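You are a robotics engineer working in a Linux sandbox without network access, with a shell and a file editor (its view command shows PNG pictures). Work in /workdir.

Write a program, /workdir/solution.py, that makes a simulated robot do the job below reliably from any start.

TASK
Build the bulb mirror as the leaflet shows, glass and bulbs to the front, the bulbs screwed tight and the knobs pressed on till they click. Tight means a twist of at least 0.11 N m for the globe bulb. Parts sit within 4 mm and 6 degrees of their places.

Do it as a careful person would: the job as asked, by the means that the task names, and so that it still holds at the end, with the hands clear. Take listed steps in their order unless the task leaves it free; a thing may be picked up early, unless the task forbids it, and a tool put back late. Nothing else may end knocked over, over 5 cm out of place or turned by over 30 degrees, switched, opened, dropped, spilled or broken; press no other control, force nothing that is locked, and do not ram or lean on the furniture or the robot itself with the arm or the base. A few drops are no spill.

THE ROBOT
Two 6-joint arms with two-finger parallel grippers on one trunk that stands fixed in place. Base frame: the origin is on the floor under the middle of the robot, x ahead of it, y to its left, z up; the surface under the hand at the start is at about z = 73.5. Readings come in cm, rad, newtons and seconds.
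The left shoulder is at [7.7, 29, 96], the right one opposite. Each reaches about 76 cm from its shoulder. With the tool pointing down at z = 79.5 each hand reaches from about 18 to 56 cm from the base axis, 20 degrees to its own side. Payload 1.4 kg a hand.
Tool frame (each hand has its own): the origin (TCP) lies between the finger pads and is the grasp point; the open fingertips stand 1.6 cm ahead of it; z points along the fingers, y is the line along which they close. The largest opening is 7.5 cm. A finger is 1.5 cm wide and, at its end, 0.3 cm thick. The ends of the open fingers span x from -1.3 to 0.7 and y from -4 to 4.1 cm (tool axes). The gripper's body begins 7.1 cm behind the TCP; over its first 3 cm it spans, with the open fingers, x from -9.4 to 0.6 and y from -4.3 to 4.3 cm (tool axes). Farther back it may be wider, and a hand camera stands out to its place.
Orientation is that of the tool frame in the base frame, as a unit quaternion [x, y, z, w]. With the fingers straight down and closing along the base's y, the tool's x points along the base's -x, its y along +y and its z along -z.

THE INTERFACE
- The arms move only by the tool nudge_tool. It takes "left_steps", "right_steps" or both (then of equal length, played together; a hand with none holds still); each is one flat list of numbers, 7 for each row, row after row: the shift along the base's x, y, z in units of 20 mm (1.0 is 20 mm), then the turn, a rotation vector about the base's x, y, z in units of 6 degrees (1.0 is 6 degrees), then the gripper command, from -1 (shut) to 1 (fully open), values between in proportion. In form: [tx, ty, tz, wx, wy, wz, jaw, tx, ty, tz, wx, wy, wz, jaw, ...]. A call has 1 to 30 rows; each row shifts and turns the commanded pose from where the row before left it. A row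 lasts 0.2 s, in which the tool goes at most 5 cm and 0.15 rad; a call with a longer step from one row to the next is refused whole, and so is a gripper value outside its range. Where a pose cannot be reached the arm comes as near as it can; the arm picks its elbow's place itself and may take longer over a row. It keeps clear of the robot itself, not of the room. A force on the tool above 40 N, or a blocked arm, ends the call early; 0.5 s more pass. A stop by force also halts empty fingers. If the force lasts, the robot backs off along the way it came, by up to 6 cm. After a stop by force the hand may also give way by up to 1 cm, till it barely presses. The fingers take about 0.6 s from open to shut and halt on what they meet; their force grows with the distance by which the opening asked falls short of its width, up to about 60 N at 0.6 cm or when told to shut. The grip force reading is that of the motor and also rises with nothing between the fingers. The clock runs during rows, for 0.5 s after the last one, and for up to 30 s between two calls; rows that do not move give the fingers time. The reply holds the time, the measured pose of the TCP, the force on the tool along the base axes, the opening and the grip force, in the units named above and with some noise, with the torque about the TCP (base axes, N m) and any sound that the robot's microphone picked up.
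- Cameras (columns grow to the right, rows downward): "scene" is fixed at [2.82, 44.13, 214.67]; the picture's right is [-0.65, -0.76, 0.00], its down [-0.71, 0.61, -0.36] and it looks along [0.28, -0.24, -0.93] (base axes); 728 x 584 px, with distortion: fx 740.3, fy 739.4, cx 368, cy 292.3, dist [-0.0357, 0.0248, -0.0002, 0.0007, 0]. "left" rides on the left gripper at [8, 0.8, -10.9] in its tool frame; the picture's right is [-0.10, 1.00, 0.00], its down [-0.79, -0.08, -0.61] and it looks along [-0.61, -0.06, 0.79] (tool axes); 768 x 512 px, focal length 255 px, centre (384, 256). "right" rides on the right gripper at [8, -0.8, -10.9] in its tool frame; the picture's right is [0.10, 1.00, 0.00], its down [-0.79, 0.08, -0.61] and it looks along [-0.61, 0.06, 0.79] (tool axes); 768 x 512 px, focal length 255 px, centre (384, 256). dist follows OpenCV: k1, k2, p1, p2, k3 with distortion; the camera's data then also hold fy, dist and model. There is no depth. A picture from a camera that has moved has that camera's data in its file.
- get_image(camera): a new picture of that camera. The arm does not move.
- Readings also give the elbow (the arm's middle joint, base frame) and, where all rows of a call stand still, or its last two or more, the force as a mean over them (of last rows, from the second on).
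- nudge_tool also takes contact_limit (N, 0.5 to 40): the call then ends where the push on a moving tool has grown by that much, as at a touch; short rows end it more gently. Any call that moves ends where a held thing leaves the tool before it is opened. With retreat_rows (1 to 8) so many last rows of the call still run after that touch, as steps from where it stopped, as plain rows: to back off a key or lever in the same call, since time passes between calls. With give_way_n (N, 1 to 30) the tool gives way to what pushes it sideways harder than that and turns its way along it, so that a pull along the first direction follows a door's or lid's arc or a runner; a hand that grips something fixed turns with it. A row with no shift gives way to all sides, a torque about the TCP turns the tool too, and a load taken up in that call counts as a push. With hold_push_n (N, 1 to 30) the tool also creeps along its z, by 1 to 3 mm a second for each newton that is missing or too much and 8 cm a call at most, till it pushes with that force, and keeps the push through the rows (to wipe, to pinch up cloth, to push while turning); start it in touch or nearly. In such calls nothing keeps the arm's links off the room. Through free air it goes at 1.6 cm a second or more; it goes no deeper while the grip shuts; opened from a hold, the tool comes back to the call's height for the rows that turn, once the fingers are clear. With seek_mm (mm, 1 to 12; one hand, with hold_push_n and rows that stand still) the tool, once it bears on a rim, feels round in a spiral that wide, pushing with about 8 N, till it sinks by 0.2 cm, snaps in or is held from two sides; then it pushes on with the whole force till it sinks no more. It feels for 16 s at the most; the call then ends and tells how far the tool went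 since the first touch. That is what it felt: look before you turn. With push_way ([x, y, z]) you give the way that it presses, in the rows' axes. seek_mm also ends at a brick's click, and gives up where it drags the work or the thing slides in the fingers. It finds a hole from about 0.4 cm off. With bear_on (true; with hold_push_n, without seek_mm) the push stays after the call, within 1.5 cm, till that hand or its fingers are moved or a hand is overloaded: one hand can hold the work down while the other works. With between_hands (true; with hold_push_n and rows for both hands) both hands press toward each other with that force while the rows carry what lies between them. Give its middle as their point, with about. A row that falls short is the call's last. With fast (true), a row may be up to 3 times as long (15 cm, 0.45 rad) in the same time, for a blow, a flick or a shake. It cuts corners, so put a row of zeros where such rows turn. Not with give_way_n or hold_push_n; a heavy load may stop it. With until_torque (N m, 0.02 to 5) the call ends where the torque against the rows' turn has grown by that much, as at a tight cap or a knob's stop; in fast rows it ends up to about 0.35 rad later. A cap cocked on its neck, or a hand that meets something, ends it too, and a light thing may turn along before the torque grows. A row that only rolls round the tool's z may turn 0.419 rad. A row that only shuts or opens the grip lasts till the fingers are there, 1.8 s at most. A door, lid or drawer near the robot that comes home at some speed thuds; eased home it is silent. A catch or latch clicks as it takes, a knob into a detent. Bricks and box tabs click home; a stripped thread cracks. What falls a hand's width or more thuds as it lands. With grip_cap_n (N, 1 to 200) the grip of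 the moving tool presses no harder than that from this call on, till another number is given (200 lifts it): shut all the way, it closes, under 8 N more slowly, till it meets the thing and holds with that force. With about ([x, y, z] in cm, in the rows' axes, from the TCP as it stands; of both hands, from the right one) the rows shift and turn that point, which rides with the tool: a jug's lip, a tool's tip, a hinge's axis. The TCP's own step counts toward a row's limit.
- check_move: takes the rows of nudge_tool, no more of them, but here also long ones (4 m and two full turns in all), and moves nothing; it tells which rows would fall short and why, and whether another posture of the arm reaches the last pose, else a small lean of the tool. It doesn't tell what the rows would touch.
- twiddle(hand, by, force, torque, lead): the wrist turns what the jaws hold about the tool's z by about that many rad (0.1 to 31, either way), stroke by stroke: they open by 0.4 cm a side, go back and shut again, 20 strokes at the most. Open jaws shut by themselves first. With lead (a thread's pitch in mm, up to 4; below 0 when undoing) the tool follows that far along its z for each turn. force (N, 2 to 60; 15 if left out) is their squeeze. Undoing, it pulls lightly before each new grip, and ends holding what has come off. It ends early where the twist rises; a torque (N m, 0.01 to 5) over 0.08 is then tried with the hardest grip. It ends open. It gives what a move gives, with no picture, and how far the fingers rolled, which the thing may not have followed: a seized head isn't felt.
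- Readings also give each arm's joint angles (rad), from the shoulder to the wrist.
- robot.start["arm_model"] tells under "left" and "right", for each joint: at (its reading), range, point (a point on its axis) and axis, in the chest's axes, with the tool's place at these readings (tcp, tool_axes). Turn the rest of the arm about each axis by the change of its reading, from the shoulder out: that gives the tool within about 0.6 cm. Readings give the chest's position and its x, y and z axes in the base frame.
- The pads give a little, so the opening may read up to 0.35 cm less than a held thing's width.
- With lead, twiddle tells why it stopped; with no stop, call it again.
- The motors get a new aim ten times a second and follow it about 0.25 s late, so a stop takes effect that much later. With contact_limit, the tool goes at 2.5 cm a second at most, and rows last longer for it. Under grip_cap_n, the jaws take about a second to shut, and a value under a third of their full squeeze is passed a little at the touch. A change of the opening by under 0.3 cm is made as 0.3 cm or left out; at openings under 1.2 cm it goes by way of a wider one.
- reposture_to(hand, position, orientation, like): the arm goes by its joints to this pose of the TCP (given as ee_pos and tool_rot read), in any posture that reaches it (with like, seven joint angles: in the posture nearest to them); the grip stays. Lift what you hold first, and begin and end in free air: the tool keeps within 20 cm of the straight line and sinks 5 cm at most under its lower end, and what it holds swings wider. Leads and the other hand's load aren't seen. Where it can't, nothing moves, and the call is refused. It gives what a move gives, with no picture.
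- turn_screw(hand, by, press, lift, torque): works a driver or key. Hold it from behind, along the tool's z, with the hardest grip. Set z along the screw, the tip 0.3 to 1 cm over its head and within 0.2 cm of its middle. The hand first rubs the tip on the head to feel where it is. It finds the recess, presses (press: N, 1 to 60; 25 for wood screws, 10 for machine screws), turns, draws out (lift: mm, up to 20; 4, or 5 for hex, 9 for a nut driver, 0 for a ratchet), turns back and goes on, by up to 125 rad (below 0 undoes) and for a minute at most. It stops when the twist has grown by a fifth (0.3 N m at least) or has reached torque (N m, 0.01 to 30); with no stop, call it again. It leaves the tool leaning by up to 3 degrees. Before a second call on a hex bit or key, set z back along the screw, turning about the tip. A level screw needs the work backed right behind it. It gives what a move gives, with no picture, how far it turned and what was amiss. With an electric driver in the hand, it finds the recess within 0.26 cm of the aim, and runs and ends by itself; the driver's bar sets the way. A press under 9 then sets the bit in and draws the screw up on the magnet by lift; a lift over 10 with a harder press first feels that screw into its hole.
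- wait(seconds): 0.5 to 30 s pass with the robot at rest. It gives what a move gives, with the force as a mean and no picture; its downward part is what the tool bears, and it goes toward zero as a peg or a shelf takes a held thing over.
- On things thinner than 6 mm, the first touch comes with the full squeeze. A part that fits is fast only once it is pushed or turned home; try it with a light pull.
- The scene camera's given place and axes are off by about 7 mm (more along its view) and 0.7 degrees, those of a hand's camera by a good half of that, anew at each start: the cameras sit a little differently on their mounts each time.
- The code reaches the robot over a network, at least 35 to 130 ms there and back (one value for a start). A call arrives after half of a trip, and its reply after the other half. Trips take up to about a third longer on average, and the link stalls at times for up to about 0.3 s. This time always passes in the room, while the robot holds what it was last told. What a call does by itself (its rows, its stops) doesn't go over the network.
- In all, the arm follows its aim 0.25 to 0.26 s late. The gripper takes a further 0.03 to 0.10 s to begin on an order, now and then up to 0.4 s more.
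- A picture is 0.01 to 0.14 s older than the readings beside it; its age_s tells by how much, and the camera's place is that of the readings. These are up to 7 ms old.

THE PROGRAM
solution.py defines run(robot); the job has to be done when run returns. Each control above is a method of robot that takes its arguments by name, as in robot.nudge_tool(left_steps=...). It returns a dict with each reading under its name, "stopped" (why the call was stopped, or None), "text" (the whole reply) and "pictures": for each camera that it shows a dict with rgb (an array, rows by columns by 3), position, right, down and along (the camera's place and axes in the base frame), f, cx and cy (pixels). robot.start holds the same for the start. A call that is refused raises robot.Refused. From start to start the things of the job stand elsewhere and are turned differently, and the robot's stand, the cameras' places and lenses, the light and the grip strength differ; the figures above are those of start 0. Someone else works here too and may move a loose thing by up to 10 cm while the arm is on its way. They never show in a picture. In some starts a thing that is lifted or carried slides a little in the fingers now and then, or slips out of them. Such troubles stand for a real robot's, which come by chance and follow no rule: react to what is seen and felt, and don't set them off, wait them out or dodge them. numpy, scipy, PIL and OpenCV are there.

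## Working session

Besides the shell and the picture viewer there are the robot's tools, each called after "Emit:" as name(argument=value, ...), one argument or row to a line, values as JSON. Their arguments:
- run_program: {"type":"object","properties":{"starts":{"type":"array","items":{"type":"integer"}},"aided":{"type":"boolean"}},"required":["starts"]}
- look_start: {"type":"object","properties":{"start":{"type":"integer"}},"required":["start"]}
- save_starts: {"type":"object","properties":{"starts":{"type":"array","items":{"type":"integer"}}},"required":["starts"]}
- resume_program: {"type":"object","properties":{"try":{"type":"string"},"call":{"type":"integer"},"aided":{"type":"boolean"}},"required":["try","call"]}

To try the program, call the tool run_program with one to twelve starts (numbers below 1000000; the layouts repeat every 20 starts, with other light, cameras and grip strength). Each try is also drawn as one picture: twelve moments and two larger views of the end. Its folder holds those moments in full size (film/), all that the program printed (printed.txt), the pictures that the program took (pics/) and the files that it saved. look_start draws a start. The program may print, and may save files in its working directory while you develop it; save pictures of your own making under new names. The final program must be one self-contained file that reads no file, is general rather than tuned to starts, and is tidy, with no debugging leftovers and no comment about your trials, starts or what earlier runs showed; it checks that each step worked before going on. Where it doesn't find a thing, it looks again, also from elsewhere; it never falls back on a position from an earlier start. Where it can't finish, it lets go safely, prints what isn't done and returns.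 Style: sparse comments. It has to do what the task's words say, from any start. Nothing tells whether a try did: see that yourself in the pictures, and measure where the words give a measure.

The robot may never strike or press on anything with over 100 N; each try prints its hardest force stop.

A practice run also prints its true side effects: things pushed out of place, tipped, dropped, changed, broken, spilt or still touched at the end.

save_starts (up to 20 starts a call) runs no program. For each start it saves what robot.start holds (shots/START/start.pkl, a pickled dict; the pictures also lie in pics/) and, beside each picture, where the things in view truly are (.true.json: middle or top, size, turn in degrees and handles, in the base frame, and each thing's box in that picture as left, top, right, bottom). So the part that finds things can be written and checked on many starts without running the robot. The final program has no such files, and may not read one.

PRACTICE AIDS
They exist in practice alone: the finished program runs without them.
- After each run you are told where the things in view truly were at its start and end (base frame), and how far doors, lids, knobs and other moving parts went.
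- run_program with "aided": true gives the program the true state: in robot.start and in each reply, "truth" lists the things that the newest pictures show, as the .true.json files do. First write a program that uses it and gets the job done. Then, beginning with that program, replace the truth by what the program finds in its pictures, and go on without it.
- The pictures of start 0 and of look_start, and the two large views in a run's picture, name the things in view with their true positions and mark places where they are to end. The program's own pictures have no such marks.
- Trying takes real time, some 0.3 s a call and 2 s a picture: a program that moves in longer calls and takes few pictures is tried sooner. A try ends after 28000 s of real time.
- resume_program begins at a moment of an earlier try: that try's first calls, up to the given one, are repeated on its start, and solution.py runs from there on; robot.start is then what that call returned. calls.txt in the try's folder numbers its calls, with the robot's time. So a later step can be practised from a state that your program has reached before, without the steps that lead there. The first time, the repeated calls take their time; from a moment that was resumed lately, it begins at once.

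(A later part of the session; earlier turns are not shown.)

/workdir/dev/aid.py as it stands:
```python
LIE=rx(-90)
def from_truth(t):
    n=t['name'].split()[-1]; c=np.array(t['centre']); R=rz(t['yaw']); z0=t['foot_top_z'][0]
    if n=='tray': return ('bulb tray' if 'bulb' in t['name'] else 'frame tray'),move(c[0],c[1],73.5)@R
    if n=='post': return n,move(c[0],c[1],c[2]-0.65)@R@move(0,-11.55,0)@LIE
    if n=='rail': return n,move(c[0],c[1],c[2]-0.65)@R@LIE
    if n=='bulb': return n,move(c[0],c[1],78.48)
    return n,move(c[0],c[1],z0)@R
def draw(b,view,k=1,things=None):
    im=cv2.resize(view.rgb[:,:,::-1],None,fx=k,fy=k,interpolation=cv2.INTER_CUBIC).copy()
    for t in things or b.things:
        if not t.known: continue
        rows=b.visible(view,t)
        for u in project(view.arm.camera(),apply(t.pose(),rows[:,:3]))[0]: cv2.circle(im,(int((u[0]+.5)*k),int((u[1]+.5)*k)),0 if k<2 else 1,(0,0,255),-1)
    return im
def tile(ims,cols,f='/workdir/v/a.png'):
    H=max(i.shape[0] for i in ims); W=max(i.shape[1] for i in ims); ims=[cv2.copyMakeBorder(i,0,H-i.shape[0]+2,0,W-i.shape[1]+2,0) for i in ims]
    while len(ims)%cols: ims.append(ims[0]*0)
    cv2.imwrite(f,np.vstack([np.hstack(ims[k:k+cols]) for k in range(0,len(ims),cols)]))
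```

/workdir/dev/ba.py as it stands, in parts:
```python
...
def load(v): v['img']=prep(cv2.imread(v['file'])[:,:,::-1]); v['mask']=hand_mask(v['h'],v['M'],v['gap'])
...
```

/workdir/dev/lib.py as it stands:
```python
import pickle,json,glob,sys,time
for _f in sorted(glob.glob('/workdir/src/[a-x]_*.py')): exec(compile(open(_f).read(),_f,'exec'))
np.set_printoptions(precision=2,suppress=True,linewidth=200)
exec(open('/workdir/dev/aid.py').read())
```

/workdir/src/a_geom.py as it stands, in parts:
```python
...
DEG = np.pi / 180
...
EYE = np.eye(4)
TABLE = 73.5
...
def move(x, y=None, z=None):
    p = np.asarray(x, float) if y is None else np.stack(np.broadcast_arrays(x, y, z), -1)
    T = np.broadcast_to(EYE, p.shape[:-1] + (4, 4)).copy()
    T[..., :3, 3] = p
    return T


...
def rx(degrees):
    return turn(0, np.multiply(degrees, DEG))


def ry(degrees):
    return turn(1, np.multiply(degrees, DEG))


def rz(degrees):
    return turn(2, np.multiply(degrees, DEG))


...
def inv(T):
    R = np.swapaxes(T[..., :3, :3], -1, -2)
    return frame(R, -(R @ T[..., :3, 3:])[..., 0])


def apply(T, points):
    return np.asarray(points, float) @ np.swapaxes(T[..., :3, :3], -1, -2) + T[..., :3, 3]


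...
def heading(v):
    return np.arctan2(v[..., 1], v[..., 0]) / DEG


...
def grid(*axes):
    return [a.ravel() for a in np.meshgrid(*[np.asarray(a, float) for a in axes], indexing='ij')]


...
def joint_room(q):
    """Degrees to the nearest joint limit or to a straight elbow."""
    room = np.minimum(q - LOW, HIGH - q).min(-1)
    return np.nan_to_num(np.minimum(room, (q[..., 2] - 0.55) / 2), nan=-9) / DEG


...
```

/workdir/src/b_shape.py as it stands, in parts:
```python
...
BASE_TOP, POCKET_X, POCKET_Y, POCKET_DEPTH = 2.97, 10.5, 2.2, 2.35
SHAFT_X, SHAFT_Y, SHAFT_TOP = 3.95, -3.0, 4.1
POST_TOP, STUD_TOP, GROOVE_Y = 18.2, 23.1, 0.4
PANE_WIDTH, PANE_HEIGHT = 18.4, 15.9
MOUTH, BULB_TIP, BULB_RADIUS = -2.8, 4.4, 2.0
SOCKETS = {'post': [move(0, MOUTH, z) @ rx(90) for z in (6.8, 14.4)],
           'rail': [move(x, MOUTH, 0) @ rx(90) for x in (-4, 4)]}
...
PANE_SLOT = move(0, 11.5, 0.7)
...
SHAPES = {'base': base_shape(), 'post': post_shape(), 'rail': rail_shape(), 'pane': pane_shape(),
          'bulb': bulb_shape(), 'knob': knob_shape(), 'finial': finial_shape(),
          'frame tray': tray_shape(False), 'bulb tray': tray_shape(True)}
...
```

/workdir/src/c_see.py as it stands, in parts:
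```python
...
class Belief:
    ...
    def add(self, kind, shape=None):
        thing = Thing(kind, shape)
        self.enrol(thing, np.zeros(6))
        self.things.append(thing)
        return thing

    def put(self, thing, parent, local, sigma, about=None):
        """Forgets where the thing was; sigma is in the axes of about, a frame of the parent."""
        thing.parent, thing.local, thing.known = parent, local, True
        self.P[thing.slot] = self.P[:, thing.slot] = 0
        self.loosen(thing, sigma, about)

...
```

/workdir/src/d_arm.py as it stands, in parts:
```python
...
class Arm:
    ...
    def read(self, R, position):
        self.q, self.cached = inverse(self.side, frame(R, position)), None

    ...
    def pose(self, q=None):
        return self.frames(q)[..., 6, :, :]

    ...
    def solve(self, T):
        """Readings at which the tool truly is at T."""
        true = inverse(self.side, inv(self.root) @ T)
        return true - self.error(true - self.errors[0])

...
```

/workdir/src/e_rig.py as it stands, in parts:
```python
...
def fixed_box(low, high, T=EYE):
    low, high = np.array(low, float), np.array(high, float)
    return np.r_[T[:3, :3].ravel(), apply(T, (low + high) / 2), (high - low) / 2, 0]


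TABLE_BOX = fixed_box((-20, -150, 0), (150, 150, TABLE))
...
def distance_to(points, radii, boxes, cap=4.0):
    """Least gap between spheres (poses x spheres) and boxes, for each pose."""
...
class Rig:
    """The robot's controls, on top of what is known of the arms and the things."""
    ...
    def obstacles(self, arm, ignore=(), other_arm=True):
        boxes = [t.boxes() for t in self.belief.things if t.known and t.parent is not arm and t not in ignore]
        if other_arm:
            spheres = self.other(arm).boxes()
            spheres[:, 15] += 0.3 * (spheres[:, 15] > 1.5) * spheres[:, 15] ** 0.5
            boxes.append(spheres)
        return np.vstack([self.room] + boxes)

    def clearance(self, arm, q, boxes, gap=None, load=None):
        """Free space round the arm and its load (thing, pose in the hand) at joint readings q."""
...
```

Emit:
run_program(
  starts=[8,7],
  aided=true,
)

```text
start 8: the program ran to its end; ended at 489 s after 360 calls; force stops 0; side effects: none; picture: runs/009_start8/film.png
truly, at the start (base frame, cm): mirror base middle [50.3, 1.2, 75.5], turned -93.0 degrees; mirror post middle [51.7, 32.6, 76.0], turned -84.0 degrees; mirror post middle [55.6, 25.1, 76.2], turned -98.0 degrees; mirror top rail middle [50.2, 40.4, 76.0], turned 6.0 degrees; gold finial middle [36.4, 19.9, 75.5], turned 169.0 degrees; gold finial middle [40.7, 20.2, 75.5], turned -179.0 degrees; mirror pane middle [61.8, -29.5, 82.1], turned -90.0 degrees; globe bulb middle [44.8, -22.1, 77.3], turned -90.0 degrees; globe bulb middle [44.8, -29.5, 77.3], turned -90.0 degrees; globe bulb middle [44.8, -36.9, 77.3], turned -90.0 degrees; globe bulb middle [52.3, -22.1, 77.3], turned -90.0 degrees; globe bulb middle [52.3, -29.5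, 77.3], turned -90.0 degrees; globe bulb middle [52.3, -36.9, 77.3], turned -90.0 degrees; control knob middle [38.3, -25.5, 74.8], turned -90.0 degrees; control knob middle [38.3, -33.5, 74.8], turned -90.0 degrees; frame parts tray middle [48.8, 32.6, 74.3], turned -84.0 degrees
truly, at the end (base frame, cm): mirror base middle [50.3, 1.2, 75.5], turned -93.0 degrees; mirror post middle [51.7, 32.6, 76.0], turned -84.0 degrees; mirror post middle [55.6, 25.1, 76.2], turned -98.0 degrees; mirror top rail middle [50.2, 40.4, 76.0], turned 6.0 degrees; gold finial middle [36.4, 19.9, 75.5], turned 169.0 degrees; gold finial middle [40.7, 20.2, 75.5], turned -179.0 degrees; mirror pane middle [61.8, -29.5, 82.1], turned -90.0 degrees; globe bulb middle [44.8, -22.1, 77.3], turned -90.0 degrees; globe bulb middle [44.8, -29.5, 77.3], turned -90.0 degrees; globe bulb middle [44.8, -36.9, 77.3], turned -90.0 degrees; globe bulb middle [52.3, -22.1, 77.3], turned -90.0 degrees; globe bulb middle [52.3, -29.5, 77.3], turned -90.0 degrees; globe bulb middle [52.3, -36.9, 77.3], turned -90.0 degrees; control knob middle [38.3, -25.5, 74.8], turned -90.0 degrees; control knob middle [38.3, -33.5, 74.8], turned -90.0 degrees; frame parts tray middle [48.8, 32.6, 74.3], turned -84.0 degrees
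0 [[2.5, 1.3, 1.0, 1.2, 1.2, 1.6, 1.1, 1.1, 0.9, 0.9], [1.4, 0.5, 0.9, 0.8, 1.3, 1.0, 0.6, 1.0, 0.3, 0.9]]
1 [[0.9, 1.0, 0.5, 0.5, 0.6, 0.9, 0.8, 0.9, 1.1, 1.0], [2.2, 0.8, 0.9, 0.5, 0.3, 0.6, 0.8, 1.3, 0.9, 0.8]]
2 [[1.5, 0.7, 0.7, 0.6, 0.4, 0.6, 1.2, 1.1, 0.9, 1.4], [2.0, 0.7, 0.4, 0.3, 0.8, 0.4, 1.0, 0.9, 0.6, 0.8]]
3 [[2.7, 0.9, 1.0, 0.6, 0.7, 0.5, 1.3, 1.6, 0.8, 0.7], [2.5, 0.5, 0.8, 0.6, 0.7, 0.4, 0.7, 0.7, 1.2, 0.5]]
4 [[1.7, 1.2, 1.6, 1.1, 0.8, 1.1, 1.2, 0.7, 0.7, 0.7], [1.1, 0.4, 0.8, 0.9, 0.7, 1.6, 1.1, 0.5, 0.7, 0.6]]
5 [[1.9, 2.4, 1.7, 1.4, 1.5, 1.2, 1.8, 0.9, 0.9, 1.2], [2.6, 1.4, 1.1, 1.6, 1.7, 1.5, 1.3, 1.0, 0.6, 0.8]]

start 7: the program ran to its end; ended at 465 s after 360 calls; force stops 0; side effects: none; picture: runs/009_start7/film.png
truly, at the start (base frame, cm): mirror base middle [51.6, 9.4, 75.5], turned 176.0 degrees; mirror post middle [53.8, 45.6, 76.0], turned -88.0 degrees; mirror post middle [54.1, 37.9, 76.0], turned -88.0 degrees; mirror top rail middle [52.9, 53.4, 76.0], turned 2.0 degrees; gold finial middle [37.9, 49.4, 75.5], turned -88.0 degrees; gold finial middle [53.7, 29.1, 75.1], turned -156.0 degrees; mirror pane middle [62.1, -18.5, 82.1], turned -92.0 degrees; globe bulb middle [45.4, -10.5, 77.3], turned -92.0 degrees; globe bulb middle [45.1, -17.9, 77.3], turned -92.0 degrees; globe bulb middle [44.9, -25.3, 77.3], turned -92.0 degrees; globe bulb middle [52.9, -10.8, 77.3], turned -92.0 degrees; globe bulb middle [52.6, -18.2, 77.3], turned -92.0 degrees; globe bulb middle [52.4, -25.5, 77.3], turned -92.0 degrees; control knob middle [38.8, -13.7, 74.8], turned -92.0 degrees; control knob middle [38.5, -21.7, 74.8], turned -92.0 degrees; frame parts tray middle [51.0, 45.8, 74.3], turned -88.0 degrees
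truly, at the end (base frame, cm): mirror base middle [51.6, 9.4, 75.5], turned 176.0 degrees; mirror post middle [53.8, 45.6, 76.0], turned -88.0 degrees; mirror post middle [54.1, 37.9, 76.0], turned -88.0 degrees; mirror top rail middle [52.9, 53.4, 76.0], turned 2.0 degrees; gold finial middle [37.9, 49.4, 75.5], turned -88.0 degrees; gold finial middle [53.7, 29.1, 75.1], turned -156.0 degrees; mirror pane middle [62.1, -18.5, 82.1], turned -92.0 degrees; globe bulb middle [45.4, -10.5, 77.3], turned -92.0 degrees; globe bulb middle [45.1, -17.9, 77.3], turned -92.0 degrees; globe bulb middle [44.9, -25.3, 77.3], turned -92.0 degrees; globe bulb middle [52.9, -10.8, 77.3], turned -92.0 degrees; globe bulb middle [52.6, -18.2, 77.3], turned -92.0 degrees; globe bulb middle [52.4, -25.5, 77.3], turned -92.0 degrees; control knob middle [38.8, -13.7, 74.8], turned -92.0 degrees; control knob middle [38.5, -21.7, 74.8], turned -92.0 degrees; frame parts tray middle [51.0, 45.8, 74.3], turned -88.0 degrees
0 [[3.0, 0.9, 0.8, 1.2, 1.2, 0.9, 1.2, 1.3, 1.2, 1.1], [1.3, 0.9, 0.8, 0.8, 0.8, 1.0, 1.0, 0.8, 0.9, 0.7]]
1 [[1.2, 0.7, 0.6, 0.7, 0.7, 0.6, 1.1, 0.9, 0.7, 0.9], [1.1, 0.7, 0.6, 0.2, 0.4, 0.2, 0.6, 0.8, 0.7, 0.9]]
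2 [[1.1, 0.6, 1.0, 0.8, 1.1, 1.0, 1.2, 1.1, 1.0, 0.8], [0.5, 0.8, 0.5, 0.4, 0.4, 0.4, 1.1, 0.8, 0.7, 0.9]]
3 [[2.9, 1.8, 1.1, 0.8, 0.7, 0.8, 0.8, 1.2, 0.9, 0.5], [2.9, 1.3, 0.8, 0.4, 0.3, 1.1, 0.9, 0.7, 0.8, 0.6]]
4 [[1.8, 1.6, 0.7, 1.1, 1.1, 1.0, 1.8, 0.6, 1.1, 0.6], [2.0, 1.0, 0.9, 0.7, 1.0, 0.9, 1.0, 1.0, 0.3, 0.3]]
5 [[3.3, 1.8, 1.1, 1.6, 1.9, 1.7, 2.3, 1.1, 1.1, 1.2], [1.7, 1.3, 0.7, 0.8, 1.6, 1.3, 0.9, 1.1, 0.8, 0.6]]
```

```bash
cd /workdir; sed -i 's/^DEAD_BAND = .*/DEAD_BAND = np.array([0, 0, 0, 0.4, 0.4, 0.4]) * DEG/' src/d_arm.py; cat > src/g_grasp.py <<'E'


# ---------------------------------------------------------------- grasps

class Handling:
    """Ways to hold one kind of part, and how far it slides along its z to get home."""

    def __init__(self, grasps, width, costs, twins, stroke, lift):
        self.grasps, self.costs, self.twins = grasps, costs, twins
        self.width = np.broadcast_to(width, len(grasps))
        self.stroke, self.lift = stroke, lift


def handlings():
    spins, halves = rz(np.arange(0, 360, 15)), ry([0, 180])
    z, tilt, flip = grid((8.5, 10.6), np.arange(-20, 51, 10), (0, 180))
    post = Handling(move(0, -0.5, z) @ rz(90) @ ry(90 + tilt) @ rz(180 + flip), 3.6,
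                    0.1 * abs(z - 9) + abs(tilt - 20) / 100, EYE[None], POCKET_DEPTH, 5)
    x, tilt, flip = grid((0, -3, 3), np.arange(-40, 41, 10), (0, 180))
    back = 0.05 + 1.6 * np.cos(tilt * DEG) + 1.0 * abs(np.sin(tilt * DEG))
    rail = Handling(move(x, -back, 0) @ rz(tilt) @ rx(-90) @ rz(flip), 3.6,
                    0.15 * abs(x) + abs(tilt) / 40, halves, STUD_TOP - POST_TOP, 5)
    x, tilt, flip = grid((0, -3, 3), np.arange(-60, 61, 10), (0, 180))
    pane = Handling(move(x, 0, PANE_HEIGHT - 1.2) @ ry(180 + tilt) @ rz(flip), 0.4,
                    0.15 * abs(x) + abs(tilt) / 100, EYE[None], PANE_HEIGHT - 0.1, 3)
    tilt = np.arange(-60, 61, 10)
    bulb = Handling(ry(180 + tilt), 4.0, abs(tilt) / 60, spins, 1.4, 4)
    knob = Handling(move(0, 0, 0.45 + 1.6 * np.cos(tilt * DEG) + 1.0 * abs(np.sin(tilt * DEG))) @ ry(180 + tilt),
                    2.4, abs(tilt) / 100, spins, 1.1, 3)
    finial = Handling(move(0, 0, 0.45 + 1.6 * np.cos(tilt * DEG) + 1.0 * abs(np.sin(tilt * DEG))) @ ry(180 + tilt),
                      2.1, abs(tilt) / 100, spins, 1.3, 3)
    return {'post': post, 'rail': rail, 'pane': pane, 'bulb': bulb, 'knob': knob, 'finial': finial}


HANDLING = handlings()


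def comfort(rig, arm, poses, boxes, gap, load=None):
    """How well the arm does at all of these poses (last axis); below 0 where it can't."""
    q = arm.solve(poses)
    room = joint_room(q).min(-1)
    free = np.full(room.shape, -9.0)
    free[room > 2] = rig.clearance(arm, q[room > 2], boxes, gap, load).reshape(-1, q.shape[-2]).min(1)
    return np.where(free > 0.1, np.minimum(free, 0.6) + np.minimum(room, 12) / 10, -9)


def stack(*poses):
    return np.stack(np.broadcast_arrays(*poses), -3)


def opening(width):
    return min(width + 2.2, 7.5)


def rate_picks(rig, arm, thing):
    """Comfort of each twin pose and grasp of a part where it lies."""
    how = HANDLING[thing.kind]
    T = thing.pose() @ how.twins[:, None] @ how.grasps
    poses = stack(T, T @ move(0, 0, -2), T @ move(0, 0, -4), move(Z * how.lift) @ T)
    boxes = rig.obstacles(arm, other_arm=False)
    return comfort(rig, arm, poses, boxes, opening(how.width.max()))


def rate_places(rig, arm, thing, goal, grasps):
    how = HANDLING[thing.kind]
    T = goal @ how.twins[:, None] @ grasps
    out = [move(goal[:3, 2] * d) @ T for d in (how.stroke / 2, how.stroke + 1.5)]
    boxes = rig.obstacles(arm, [thing], other_arm=False)
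    return comfort(rig, arm, stack(T, T @ move(0, 0, -3.5), *out), boxes, how.width.max() + 1)


def longest_run(ok):
    """For each column, the length of the longest cyclic run of True and the row where it ends."""
    runs, run = [], np.zeros(ok.shape[1], int)
    for row in np.vstack([ok, ok]):
        run = (run + 1) * row
        runs.append(np.minimum(run, len(ok)))
    return np.max(runs, 0), np.argmax(runs, 0) % len(ok)
E
cat > dev/lay.py <<'E'
class Fake:
    def __init__(s,i): s.start=pickle.load(open(f'/workdir/shots/{i}/start.pkl','rb'))
def layout(i):
    rig=Rig(Fake(i)); T={}
    for f in sorted(glob.glob(f'/workdir/shots/{i}/pics/*.true.json')):
        for t in json.load(open(f))['things']: T[(t['name'],tuple(t['centre']))]=t
    b=rig.belief; P={}
    for t in T.values():
        k,M=from_truth(t)
        if k in SHAPES and 'tray' not in k: th=b.add(k); b.put(th,None,M,np.zeros(6)); P.setdefault(k,[]).append(th)
    th=b.add('bulb tray'); b.put(th,None,P['pane'][0].pose()@inv(PANE_SLOT),np.zeros(6)); P['bulb tray']=[th]
    r=P['rail'][0].pose(); M=move(r[0,3],r[1,3],TABLE)@rz(heading(r[:3,0])-90)@move(7.6,-2.2,0)
    th=b.add('frame tray'); b.put(th,None,M,np.zeros(6)); P['frame tray']=[th]
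    x0=P['bulb tray'][0].pose()[0,3]
    rig.room=np.array([TABLE_BOX,fixed_box((0,-100,0),(30,100,30),move(x0+21,0,TABLE)@ry(30)),fixed_box((x0+28,-100,105),(150,100,140))])
    return rig,P
HOME={'post':[move(x,POCKET_Y,BASE_TOP-POCKET_DEPTH) for x in(-POCKET_X,POCKET_X)],'pane':[move(0,POCKET_Y+GROOVE_Y,BASE_TOP)],
 'rail':[move(0,POCKET_Y,BASE_TOP-POCKET_DEPTH+POST_TOP+1.8)],'finial':[move(x,POCKET_Y,BASE_TOP-POCKET_DEPTH+POST_TOP+3.6) for x in(-POCKET_X,POCKET_X)],
 'knob':[move(x,SHAFT_Y,BASE_TOP) for x in(-SHAFT_X,SHAFT_X)]}
HOME['bulb']=[H@S@move(0,0,BULB_TIP-1.4) for k in('post','rail') for H in HOME[k] for S in SOCKETS[k]]
E
cat > dev/t.py <<'E'
exec(open('dev/lib.py').read()); exec(open('dev/lay.py').read())
for i in map(int,sys.argv[1:]):
    rig,P=layout(i); b=rig.belief; x0=P['bulb tray'][0].pose()[0,3]; yc=(P['bulb tray'][0].pose()[1,3]+P['frame tray'][0].pose()[1,3])/2
    base=P['base'][0]; base.known=False; picks={}
    for k in HANDLING:
        for t in P[k]:
            for a in b.arms: picks[t,a]=rate_picks(rig,a,t).max(0)
        print(i,k,[[int((picks[t,a]>0).sum()) for a in b.arms] for t in P[k]],end='; ')
    print('\nx0',x0.round(),'yc',yc.round()); saved={t:t.local for t in b.things}
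    for dx,phi in itertools.product((-4,3,10),(-30,0,20,40,60,80)):
        for t in saved: t.local=saved[t]
        M=move(x0+dx,yc,TABLE)@rz(phi-90); base.local=M; base.known=True; pr=base.shape.probes
        c=distance_to(apply(M,pr[:,:3])[None],pr[:,3],rig.obstacles(rig.left,[base]+P['finial'],False)[1:])[0]
        o=f'{dx:3d} {phi:3d} c{c:4.1f} '
        for k in('post','pane','rail','finial','knob','bulb'):
            o+=' '+k[:2]+':'
            for t,H in zip(P[k],HOME[k]):
                best=[]
                for a in b.arms:
                    ok=picks[t,a]>0
                    if not ok.any(): best.append(-9); continue
                    r=rate_places(rig,a,t,M@H,HANDLING[k].grasps[ok])
                    best.append(longest_run(r>0)[0].max()*15-15 if k=='bulb' else (r.max(0)+picks[t,a][ok]-HANDLING[k].costs[ok]).max())
                o+=(' %3d'%max(best) if k=='bulb' else ' %.1f'%max(best) if max(best)>-4 else ' ---')+'lr'[np.argmax(best)]
                t.local=M@H
        print(o)
E
time python dev/t.py 19 14 18
```

```text
19 post [[8, 0], [8, 0]]; 19 rail [[40, 0]]; 19 pane [[2, 43]]; 19 bulb [[11, 11], [5, 9], [2, 12], [9, 11], [5, 10], [1, 12]]; 19 knob [[0, 0], [3, 8]]; 19 finial [[6, 0], [0, 0]]; 
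x0 35.0 yc 11.0
 -4 -30 c 2.4  po: ---l ---l pa: 2.5r ra: ---l fi: 3.2l ---l kn: ---l ---r bu:   0l  15r -15l   0r  60r  75r
 -4   0 c 3.4  po: ---l ---l pa: 2.0r ra: ---l fi: 3.2l ---l kn: ---l ---r bu: -15l -15l -15l   0l 105l  90r
 -4  20 c 2.3  po: ---l 2.5l pa: ---r ra: ---l fi: 3.2l ---l kn: ---l ---r bu: -15l -15l -15l  45l 120r 105r
 -4  40 c 3.0  po: ---l ---l pa: ---r ra: ---l fi: 3.2l ---l kn: ---l ---r bu: -15l -15l 105r 135r 150r 105r
 -4  60 c 4.0  po: ---l ---l pa: ---r ra: ---l fi: 3.2l ---l kn: ---l ---r bu: -15l -15l 120r 165r 150r 150r
 -4  80 c 4.0  po: ---l ---l pa: ---r ra: ---l fi: 3.2l ---l kn: ---l ---r bu:  15r -15l  90r 150r 165r 165r
  3 -30 c 2.2  po: ---l ---l pa: 2.0r ra: ---l fi: 3.2l ---l kn: ---l ---r bu: 120l  30r -15l   0r 150l  75r
  3   0 c 3.1  po: ---l 2.9l pa: ---r ra: 1.7l fi: 3.2l ---l kn: ---l ---r bu: -15l  45r -15l  15l 120l 105r
  3  20 c 2.1  po: 2.1l 2.9l pa: ---r ra: 2.5l fi: 3.2l ---l kn: ---l ---r bu: -15l  30l 135r 150r 150r 165r
  3  40 c 3.0  po: ---l ---l pa: ---r ra: 2.2l fi: 3.2l ---l kn: ---l ---r bu: -15l   0l 135r 150r 165r 165r
  3  60 c 2.4  po: ---l ---l pa: ---r ra: 1.8l fi: 3.2l ---l kn: ---l ---r bu:  45r  15r 120r 165r 165r 165r
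  3  80 c 2.7  po: ---l ---l pa: ---r ra: ---l fi: 3.2l ---l kn: ---l ---r bu: 105r 150r 105r 195r 165r 210r
 10 -30 c-0.7  po: 2.7l 2.1l pa: ---r ra: ---l fi: 3.1l ---l kn: ---l ---r bu: 135l  90l  60r 150l 150l  75r
 10   0 c 2.9  po: ---l 2.9l pa: ---r ra: 2.3l fi: 3.2l ---l kn: ---l ---r bu: 135l  75r 105r 135l 210r 210r
 10  20 c 0.4  po: 2.6l 2.9l pa: ---r ra: 3.1l fi: 3.2l ---l kn: ---l ---r bu: 120r 150r 135r 180l 210r 195r
 10  40 c-1.8  po: 2.5l ---l pa: ---r ra: 2.7l fi: 3.2l ---l kn: ---l ---r bu: 105r 150r 105r 180r 210r 195r
 10  60 c-3.2  po: ---l ---l pa: ---r ra: 2.3l fi: 3.2l ---l kn: ---l ---r bu: 105r 150r 120r 180r 195r 210r
 10  80 c-3.0  po: ---l ---l pa: ---r ra: ---l fi: 3.2l ---l kn: ---l ---r bu: 120r 165r  90r 165r 210r 210r
14 post [[8, 0], [8, 0]]; 14 rail [[42, 0]]; 14 pane [[0, 45]]; 14 bulb [[3, 11], [0, 9], [0, 12], [2, 12], [0, 10], [0, 12]]; 14 knob [[2, 8], [0, 8]]; 14 finial [[0, 0], [1, 0]]; 
x0 35.0 yc -3.0
 -4 -30 c 2.9  po: ---l ---l pa: 2.2r ra: 2.1l fi: ---l 2.3l kn: 2.7l ---r bu: -15l  60r  -9l  45r  75r  75r
 -4   0 c 3.8  po: ---l ---l pa: 1.5r ra: 2.7l fi: ---l ---l kn: ---r ---r bu: -15l  -9l  -9l  75r 105r  90r
 -4  20 c 2.8  po: ---l ---l pa: ---r ra: 2.3l fi: ---l ---l kn: ---r ---r bu: -15l  -9l  -9l  90r 120r 105r
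 -4  40 c 3.7  po: ---l ---l pa: ---r ra: 2.0l fi: ---l ---l kn: ---r ---r bu: -15l  -9l 105r 150r 135r 105r
 -4  60 c 4.0  po: ---l ---l pa: ---r ra: ---l fi: ---l ---l kn: ---r ---r bu: -15l  -9l 120r 135r 150r 120r
 -4  80 c 4.0  po: ---l ---l pa: ---r ra: ---l fi: ---l 2.2l kn: ---r ---r bu:  15r  -9l  90r 120r 120r 150r
  3 -30 c 3.0  po: 2.1l 2.8l pa: 1.9r ra: 2.4l fi: ---l ---l kn: 2.7l ---r bu:  60r  60r  -9l  60r  90r  75r
  3   0 c 4.0  po: 2.9l 2.9l pa: ---r ra: 3.3l fi: ---l ---l kn: 2.7l ---r bu: -15l  45r  -9l  90r 120r 105r
  3  20 c 3.0  po: 2.6l 2.5l pa: ---r ra: 2.9l fi: ---l ---l kn: 2.4l ---r bu: -15l   0r 120r 150r 150r 120r
  3  40 c 3.8  po: ---l ---l pa: ---r ra: 2.5l fi: ---l ---l kn: 1.9l ---r bu: -15l  -9l 135r 150r 150r 120r
  3  60 c 2.4  po: ---l ---l pa: ---r ra: ---l fi: ---l ---l kn: ---r ---r bu:  45r  15r 105r 150r 150r 135r
  3  80 c 2.7  po: ---l ---l pa: 1.1r ra: ---l fi: ---l ---l kn: ---r ---r bu: 105r 105r  90r 150r 150r 165r
 10 -30 c-0.7  po: 2.9l 2.9l pa: ---r ra: 2.7l fi: ---l ---l kn: 2.7l ---r bu:  75r  90r  75r  90r  90r 105r
 10   0 c 3.9  po: 2.9l 2.9l pa: ---r ra: 3.3l fi: ---l ---l kn: 2.7l ---r bu: 120r 150r 120r 135r 180r 150r
 10  20 c 0.4  po: 2.9l 2.8l pa: ---r ra: 3.1l fi: ---l ---l kn: 2.7l ---r bu: 135r 150r 135r 150r 165r 135r
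 10  40 c-1.8  po: ---l ---l pa: ---r ra: 2.7l fi: ---l ---l kn: 2.7l ---r bu: 105r 135r 105r 165r 150r 135r
 10  60 c-3.2  po: ---l ---l pa: ---r ra: 1.8l fi: ---l ---l kn: 2.7l ---r bu: 105r 135r 105r 150r 165r 165r
 10  80 c-3.0  po: ---l ---l pa: ---r ra: ---l fi: ---l ---l kn: 2.2l ---r bu: 105r 120r  75r 150r 165r 210r
18 post [[3, 0], [4, 0]]; 18 rail [[14, 0]]; 18 pane [[0, 0]]; 18 bulb [[11, 11], [5, 10], [2, 12], [5, 9], [3, 9], [0, 12]]; 18 knob [[9, 9], [4, 9]]; 18 finial [[8, 0], [10, 0]]; 
x0 50.0 yc 19.0
 -4 -30 c 3.8  po: ---l ---l pa: ---l ra: ---l fi: 3.3l 3.4l kn: 3.1l 3.1l bu: 120l 135l  45r 150l  30r  60r
 -4   0 c 4.0  po: ---l ---l pa: ---l ra: ---l fi: 3.4l 3.3l kn: 3.1l 3.1l bu: 150l 150l 120r 150r 150r 210r
 -4  20 c 3.5  po: ---l ---l pa: ---l ra: 1.4l fi: 3.4l 3.2l kn: 3.1l 3.1l bu: 120l 135r 150r 180r 225r 210r
 -4  40 c 3.9  po: ---l ---l pa: ---l ra: ---l fi: 3.4l 3.2l kn: 3.1l 3.1l bu: 105r 165r 135r 195r 210r 210r
 -4  60 c 4.0  po: ---l ---l pa: ---l ra: 2.3l fi: 3.4l 3.2l kn: 3.1l 3.1l bu: 120r 150r 150r 210r 210r 210r
 -4  80 c 4.0  po: ---l ---l pa: ---l ra: 1.7l fi: 3.4l 3.2l kn: 3.1r 3.1l bu: 120r 165r  45l 210r 210r 225r
  3 -30 c 4.0  po: ---l ---l pa: ---l ra: 2.1l fi: 3.2l 3.3l kn: 3.1l 3.1l bu: 150l 150l  60r 150l   0l  60r
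  3   0 c 4.0  po: ---l ---l pa: ---l ra: 2.1l fi: 3.3l 3.2l kn: 3.1l 3.1l bu: 150l 150l 150r 210r 120r 225r
  3  20 c 3.8  po: ---l ---l pa: ---l ra: 2.1l fi: 3.3l 3.0l kn: 3.1l 3.1l bu: 120l 225r 135r 210r 210r 210r
  3  40 c 4.0  po: ---l ---l pa: ---l ra: 2.1l fi: 3.4l 3.0l kn: 3.1l 3.1l bu: 135r 210r 150r 210r 210r 210r
  3  60 c 2.4  po: ---l ---l pa: ---l ra: 2.7l fi: 3.4l 3.0l kn: 3.1l 3.1l bu: 135r 210r  45l 210r 210r 210r
  3  80 c 2.7  po: ---l ---l pa: ---l ra: 2.3l fi: 3.4l 3.0l kn: 3.1l 3.1l bu: 150r 210r  45r 105r 210r 225r
 10 -30 c-0.7  po: ---l ---l pa: ---l ra: 2.7l fi: 2.6l 3.1l kn: 3.1l 3.1l bu: 165l 135l  60r 180l  15l  60r
 10   0 c 4.0  po: ---l ---l pa: ---l ra: 2.7l fi: 3.1l 2.8l kn: 3.1l 3.1l bu: 150l 180l 135r 225r  75r 225r
 10  20 c 0.4  po: ---l ---l pa: ---l ra: 2.3l fi: 3.2l ---l kn: 3.1l 3.1l bu: 135l 150l 120r 210r 225r 210r
 10  40 c-1.8  po: ---l ---l pa: ---l ra: 2.7l fi: 3.3l ---l kn: 3.1l 3.1l bu: 120l 210r  60l 210r 210r 210r
 10  60 c-3.2  po: ---l ---l pa: ---l ra: 2.7l fi: 3.3l ---l kn: 3.1l 3.1l bu: 165r 210r  30l 120r 210r 210r
 10  80 c-3.0  po: ---l ---l pa: ---l ra: 2.5l fi: 3.4l ---l kn: 3.1l 2.6l bu: 120r 210r -15l  15l 225r  90r
real	0m12.844s
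user	0m12.706s
sys	0m0.324s
```

```bash
cd /workdir; cat > dev/t.py <<'E'
exec(open('dev/lib.py').read()); exec(open('dev/lay.py').read())
rig,P=layout(8); b=rig.belief; rig.room=np.array([TABLE_BOX]); a=rig.right
x,tilt,flip=grid((0,-3,3),np.arange(-70,71,5),(0,180))
G=move(x,0,PANE_HEIGHT+0.0)@ry(180+tilt)@rz(flip)
how=HANDLING['pane']
print('    ',*['%9d'%p for p in range(-90,91,15)])
for r in range(38,66,3):
    o=[]
    for psi in range(-90,91,15):
        for t in b.things: t.known=False
        M=move(6,-30,TABLE)@rz(40)@move(r,0,0)@rz(psi-90); P['base'][0].local=M; P['base'][0].known=True
        for t,H in zip(P['post'],HOME['post']): t.local=M@H; t.known=True
        c=rate_places(rig,a,P['pane'][0],M@HOME['pane'][0],G)[0]
        k=c.argmax(); o.append('%3d,%2d%s%.1f'%(tilt[k],x[k],'ab'[int(flip[k]>0)],c[k]) if c[k]>0 else '    -    ')
    print('%4d'%r,*o)
E
python dev/t.py
```

```text
           -90       -75       -60       -45       -30       -15         0        15        30        45        60        75        90
  38  30, 3b1.8  30, 3b1.8  35, 3b1.8  40, 0b1.8     -         -         -         -         -     -40, 0a1.8 -40,-3a1.8 -40,-3a1.8 -40,-3a1.8
  41  30, 3b1.8  30, 3b1.8  35, 3b1.8  45, 0b1.7     -         -         -         -         -     -45, 0a1.7 -40,-3a1.8 -40,-3a1.8 -40,-3a1.8
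  44  30, 3b1.8  35, 3b1.8  40, 3b1.8  45, 3b1.4     -         -         -         -         -     -45,-3a1.4 -40,-3a1.8 -40,-3a1.8 -40,-3a1.8
  47  35, 3b1.8  40, 3b1.8  45, 3b1.5  45, 3b0.5     -         -         -         -         -     -45,-3a0.5 -45,-3a1.5 -40,-3a1.8 -40,-3a1.8
  50  40, 3b1.8  45, 3b1.5  45, 3b1.0     -         -         -         -         -         -         -     -45,-3a1.0 -45,-3a1.5 -40,-3a1.8
  53  45, 3b1.5  45, 3b1.1     -         -         -         -         -         -         -         -         -     -45,-3a1.1 -45,-3a1.5
  56  45, 3b0.7     -         -         -         -         -         -         -         -         -         -         -     -45,-3a0.7
  59     -         -         -         -         -         -         -         -         -         -         -         -         -    
  62     -         -         -         -         -         -         -         -         -         -         -         -         -    
  65     -         -         -         -         -         -         -         -         -         -         -         -         -    
```

```bash
cd /workdir; cat > dev/t.py <<'E'
exec(open('dev/lib.py').read()); exec(open('dev/lay.py').read())
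rig,P=layout(8); b=rig.belief; rig.room=np.array([TABLE_BOX]); a=rig.left
order=['post','pane','rail','finial','knob','bulb']
z,tilt,flip=grid((8.5,10.6,12),np.arange(-10,61,10),(0,180)); GP=move(0,-0.5,z)@rz(90)@ry(90+tilt)@rz(180+flip)
for k in('post','rail','bulb'):
  print(k,'    ',*['%9d'%p for p in range(-15,91,15)])
  for r in range(35,66,3):
    o=[]
    for psi in range(-15,91,15):
        for t in b.things: t.known=False
        M=move(6,30,TABLE)@rz(-40)@move(r,0,0)@rz(psi-90); P['base'][0].local=M; P['base'][0].known=True
        for kk in order[:order.index(k)+1]:
            for t,H in zip(P[kk],HOME[kk]): t.local=M@H; t.known=True
        if k=='post':
            s=''
            for t,H in zip(P[k],HOME[k]):
                c=rate_places(rig,a,t,M@H,GP)[0]; ok=(c>0.8)&(flip==0); s+=('%2d'%tilt[ok].min() if ok.any() else ' -')+('f' if ((c>0.8)&(flip>0)).any() else ' ')+' '
            o.append(s+' ')
        if k=='rail':
            c=rate_places(rig,a,P[k][0],M@HOME[k][0],HANDLING[k].grasps).max(0); tl=grid((0,-3,3),np.arange(-40,41,10),(0,180))[1]
            o.append('%3d..%3d '%(tl[c>1].min(),tl[c>1].max()) if (c>1).any() else '    -    ')
        if k=='bulb':
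            s=''
            for t,H in zip(P[k],HOME[k]):
                c=rate_places(rig,a,t,M@H,HANDLING[k].grasps[2:-2]); s+='%x'%min(15,max(0,longest_run(c>0.5)[0].max()-1))
            o.append(s+'   ')
    print('%8d'%r,*o)
E
python dev/t.py
```

```text
post            -15         0        15        30        45        60        75        90
      35  -f  -f    -f  -f    -f  -f    -f  -f    -f 40f   50f 30f    -f 20f    -f 40f  
      38  -f  -f    -f  -f    -f  -f    -f  -f    -f  -f   40f 20f   50f 20f   60f 60f  
      41  -f  -f    -f  -f    -f  -f    -f  -f    -f  -f   40f 20f   40f 30f   40f  -   
      44  -f  -f    -f  -f    -f  -f    -f  -f    -f  -f   40f 20f   30f  -    30f  -   
      47  -f  -f    -f  -f    -f  -f    -f  -f    -f  -f   50f 20f   30f  -    30f  -   
      50  -f  -f    -f  -f    -f  -f    -f  -f    -f  -f    -f 30f   10f  -    30f  -   
      53  -f  -f    -f  -f    -f  -f    -f  -f    -f  -f    -f  -f   10f  -    40f  -   
      56  -f  -f    -f  -f    -f  -f    -f  -f    -f  -f    -f  -    10f  -    40f  -   
      59  -f  -f    -f  -f    -f  -f    -f  -f    -f  -f    -f  -    10f  -    60f  -   
      62  -f  -f    -f  -f    -f  -f    -f  -f    -f  -     -f  -    10f  -     -   -   
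      65  -f  -f    -f  -f    -f  -f    -f  -f    -f  -     -f  -    30f  -     -   -   
rail            -15         0        15        30        45        60        75        90
      35     -         -         -         -         -         -         -     -40.. 40 
      38     -         -         -         -       0..  0      -     -30.. 30  -40.. 40 
      41 -30.. 30      -     -30.. 30  -20.. 20    0..  0  -20.. 20  -40.. 40  -40.. 40 
      44 -30.. 30      -     -30.. 30  -20.. 20  -10.. 10  -30.. 30  -40.. 40  -40.. 40 
      47 -40.. 40  -30.. 30  -40.. 40  -30.. 30  -20.. 20  -40.. 40  -40.. 40  -40.. 40 
      50 -40.. 40  -40.. 40  -40.. 40  -30.. 30  -40.. 40  -40.. 40  -40.. 40  -40.. 40 
      53 -40.. 40  -40.. 40  -40.. 40  -40.. 40  -40.. 40  -40.. 40  -40.. 40  -40.. 40 
      56 -40.. 40  -40.. 40  -40.. 40  -40.. 40  -40.. 40  -40.. 40  -40.. 40  -40.. 40 
      59 -40.. 40  -40.. 40  -40.. 40  -40.. 40  -40.. 40  -40.. 40  -40.. 40  -40.. 40 
      62 -40.. 40  -40.. 40  -40.. 40  -40.. 40  -40.. 40  -40.. 40  -40.. 40  -40.. 40 
      65 -40.. 40  -40.. 40  -40.. 40  -40.. 40  -40.. 40  -40.. 40  -40.. 40  -40.. 40 
bulb            -15         0        15        30        45        60        75        90
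      35 160077    150077    000077    000066    000067    000056    000355    003243   
      38 170087    150087    150077    000066    000068    000477    001356    002244   
      41 170098    150088    150087    000076    000567    000477    002465    002134   
      44 181299    150088    150098    140098    00089d    001477    002365    003144   
      47 2914a9    160399    15029a    1404ab    1608be    052587    043365    022043   
      50 2a16ba    1715aa    1605ab    1608ac    1719be    073787    043365    021042   
      53 2b17cb    2918bb    1718bc    1618be    181bde    384788    152254    131042   
      56 2c18ec    2a18dd    1819ce    181bde    193eee    4837ee    451154    331031   
      59 2e19ee    2b19ee    1a1bee    1a3fef    2a3eee    5a36ec    351054    230020   
      62 2e1bee    2e1eee    2b2eee    2b3fef    2b37ef    5e13e8    661052    220020   
      65 2e2eee    2e2eee    2e2eee    2c3fef    2d36ff    5e10e6    550040    330020   
```

```bash
cd /workdir; sed -i 's/ry(90 + tilt) @ rz(180 + flip)/ry(90 + tilt) @ rz(flip)/' src/g_grasp.py; sed -i 's/rz(180+flip)/rz(flip)/; s/for kk in order\[:order.index(k)+1\]/for kk in order[:order.index(k)+(k=="post")]/; s/for k in(.post.,.rail.,.bulb.)/for k in("post","bulb")/; s/max()-1))$/max()-1)); t.local=M@H; t.known=True/' dev/t.py; python dev/t.py
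```

```text
post            -15         0        15        30        45        60        75        90
      35 10  60    20  60    20  60    40  60    50  50f   60f 10f   60  20f   60  40f  
      38 10  50    10  50    20  50    20  50    50  10    50f 10f   50f 20f   50f 50f  
      41 10  20    10  50    20  50    20  10    10  10    50f 10f   50f 20f   50f  -   
      44 10  10    10  10    10  10    10  10    10  10    10f  0f   20f  -    50f  -   
      47 10  10    10  10    10  10    10  10    10   0    10f  0f   20f  -    40f  -   
      50  0  10    10  10    10  10    10   0    10   0    10   0f   20f  -    40f  -   
      53  0  10     0   0    10   0    10   0    10   0     0   0    20f  -    40f  -   
      56  0  10     0   0    10   0    10   0     0   0     0   -    10f  -    40f  -   
      59  0   0     0   0     0   0     0   0     0   0     0   -    10f  -    50f  -   
      62  0   0     0   0     0   0     0   0     0   -     0   -    10f  -     -   -   
      65  0   0     0   0     0   0     0   0     0   -     0   -    20f  -     -   -   
bulb            -15         0        15        30        45        60        75        90
      35 780097    8900a7    0000a7    000086    000067    000056    003555    003343   
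      38 8900a7    8900a7    7900a7    000086    000078    000477    003456    002344   
      41 8900a8    8a00a8    9a00a7    000096    000577    004577    004465    002234   
      44 9a25a9    9a00a8    9a00b8    8900a8    00089d    004577    003465    003344   
      47 9a79a9    9b05a9    9a02ba    9906bb    7858be    054587    044465    022243   
      50 ab79ba    ab79ba    aa7abb    9a7abc    8959be    574787    343465    021242   
      53 ab8bcb    bb8abb    ab9abc    9a8abe    896bde    685788    453454    131242   
      56 bc8bec    bc8bdd    ac9ace    9bacde    8a6eee    6847ee    452454    331331   
      59 be9bee    bc9bee    acabee    ab8fef    9a5eee    6a36ec    452354    230120   
      62 be9bee    beaeee    bcbeee    ac7fef    9b47ef    7e25e8    661352    220020   
      65 aebeee    bebeee    beaeee    ac5fef    9d36ff    7e13e6    550140    330020   
```

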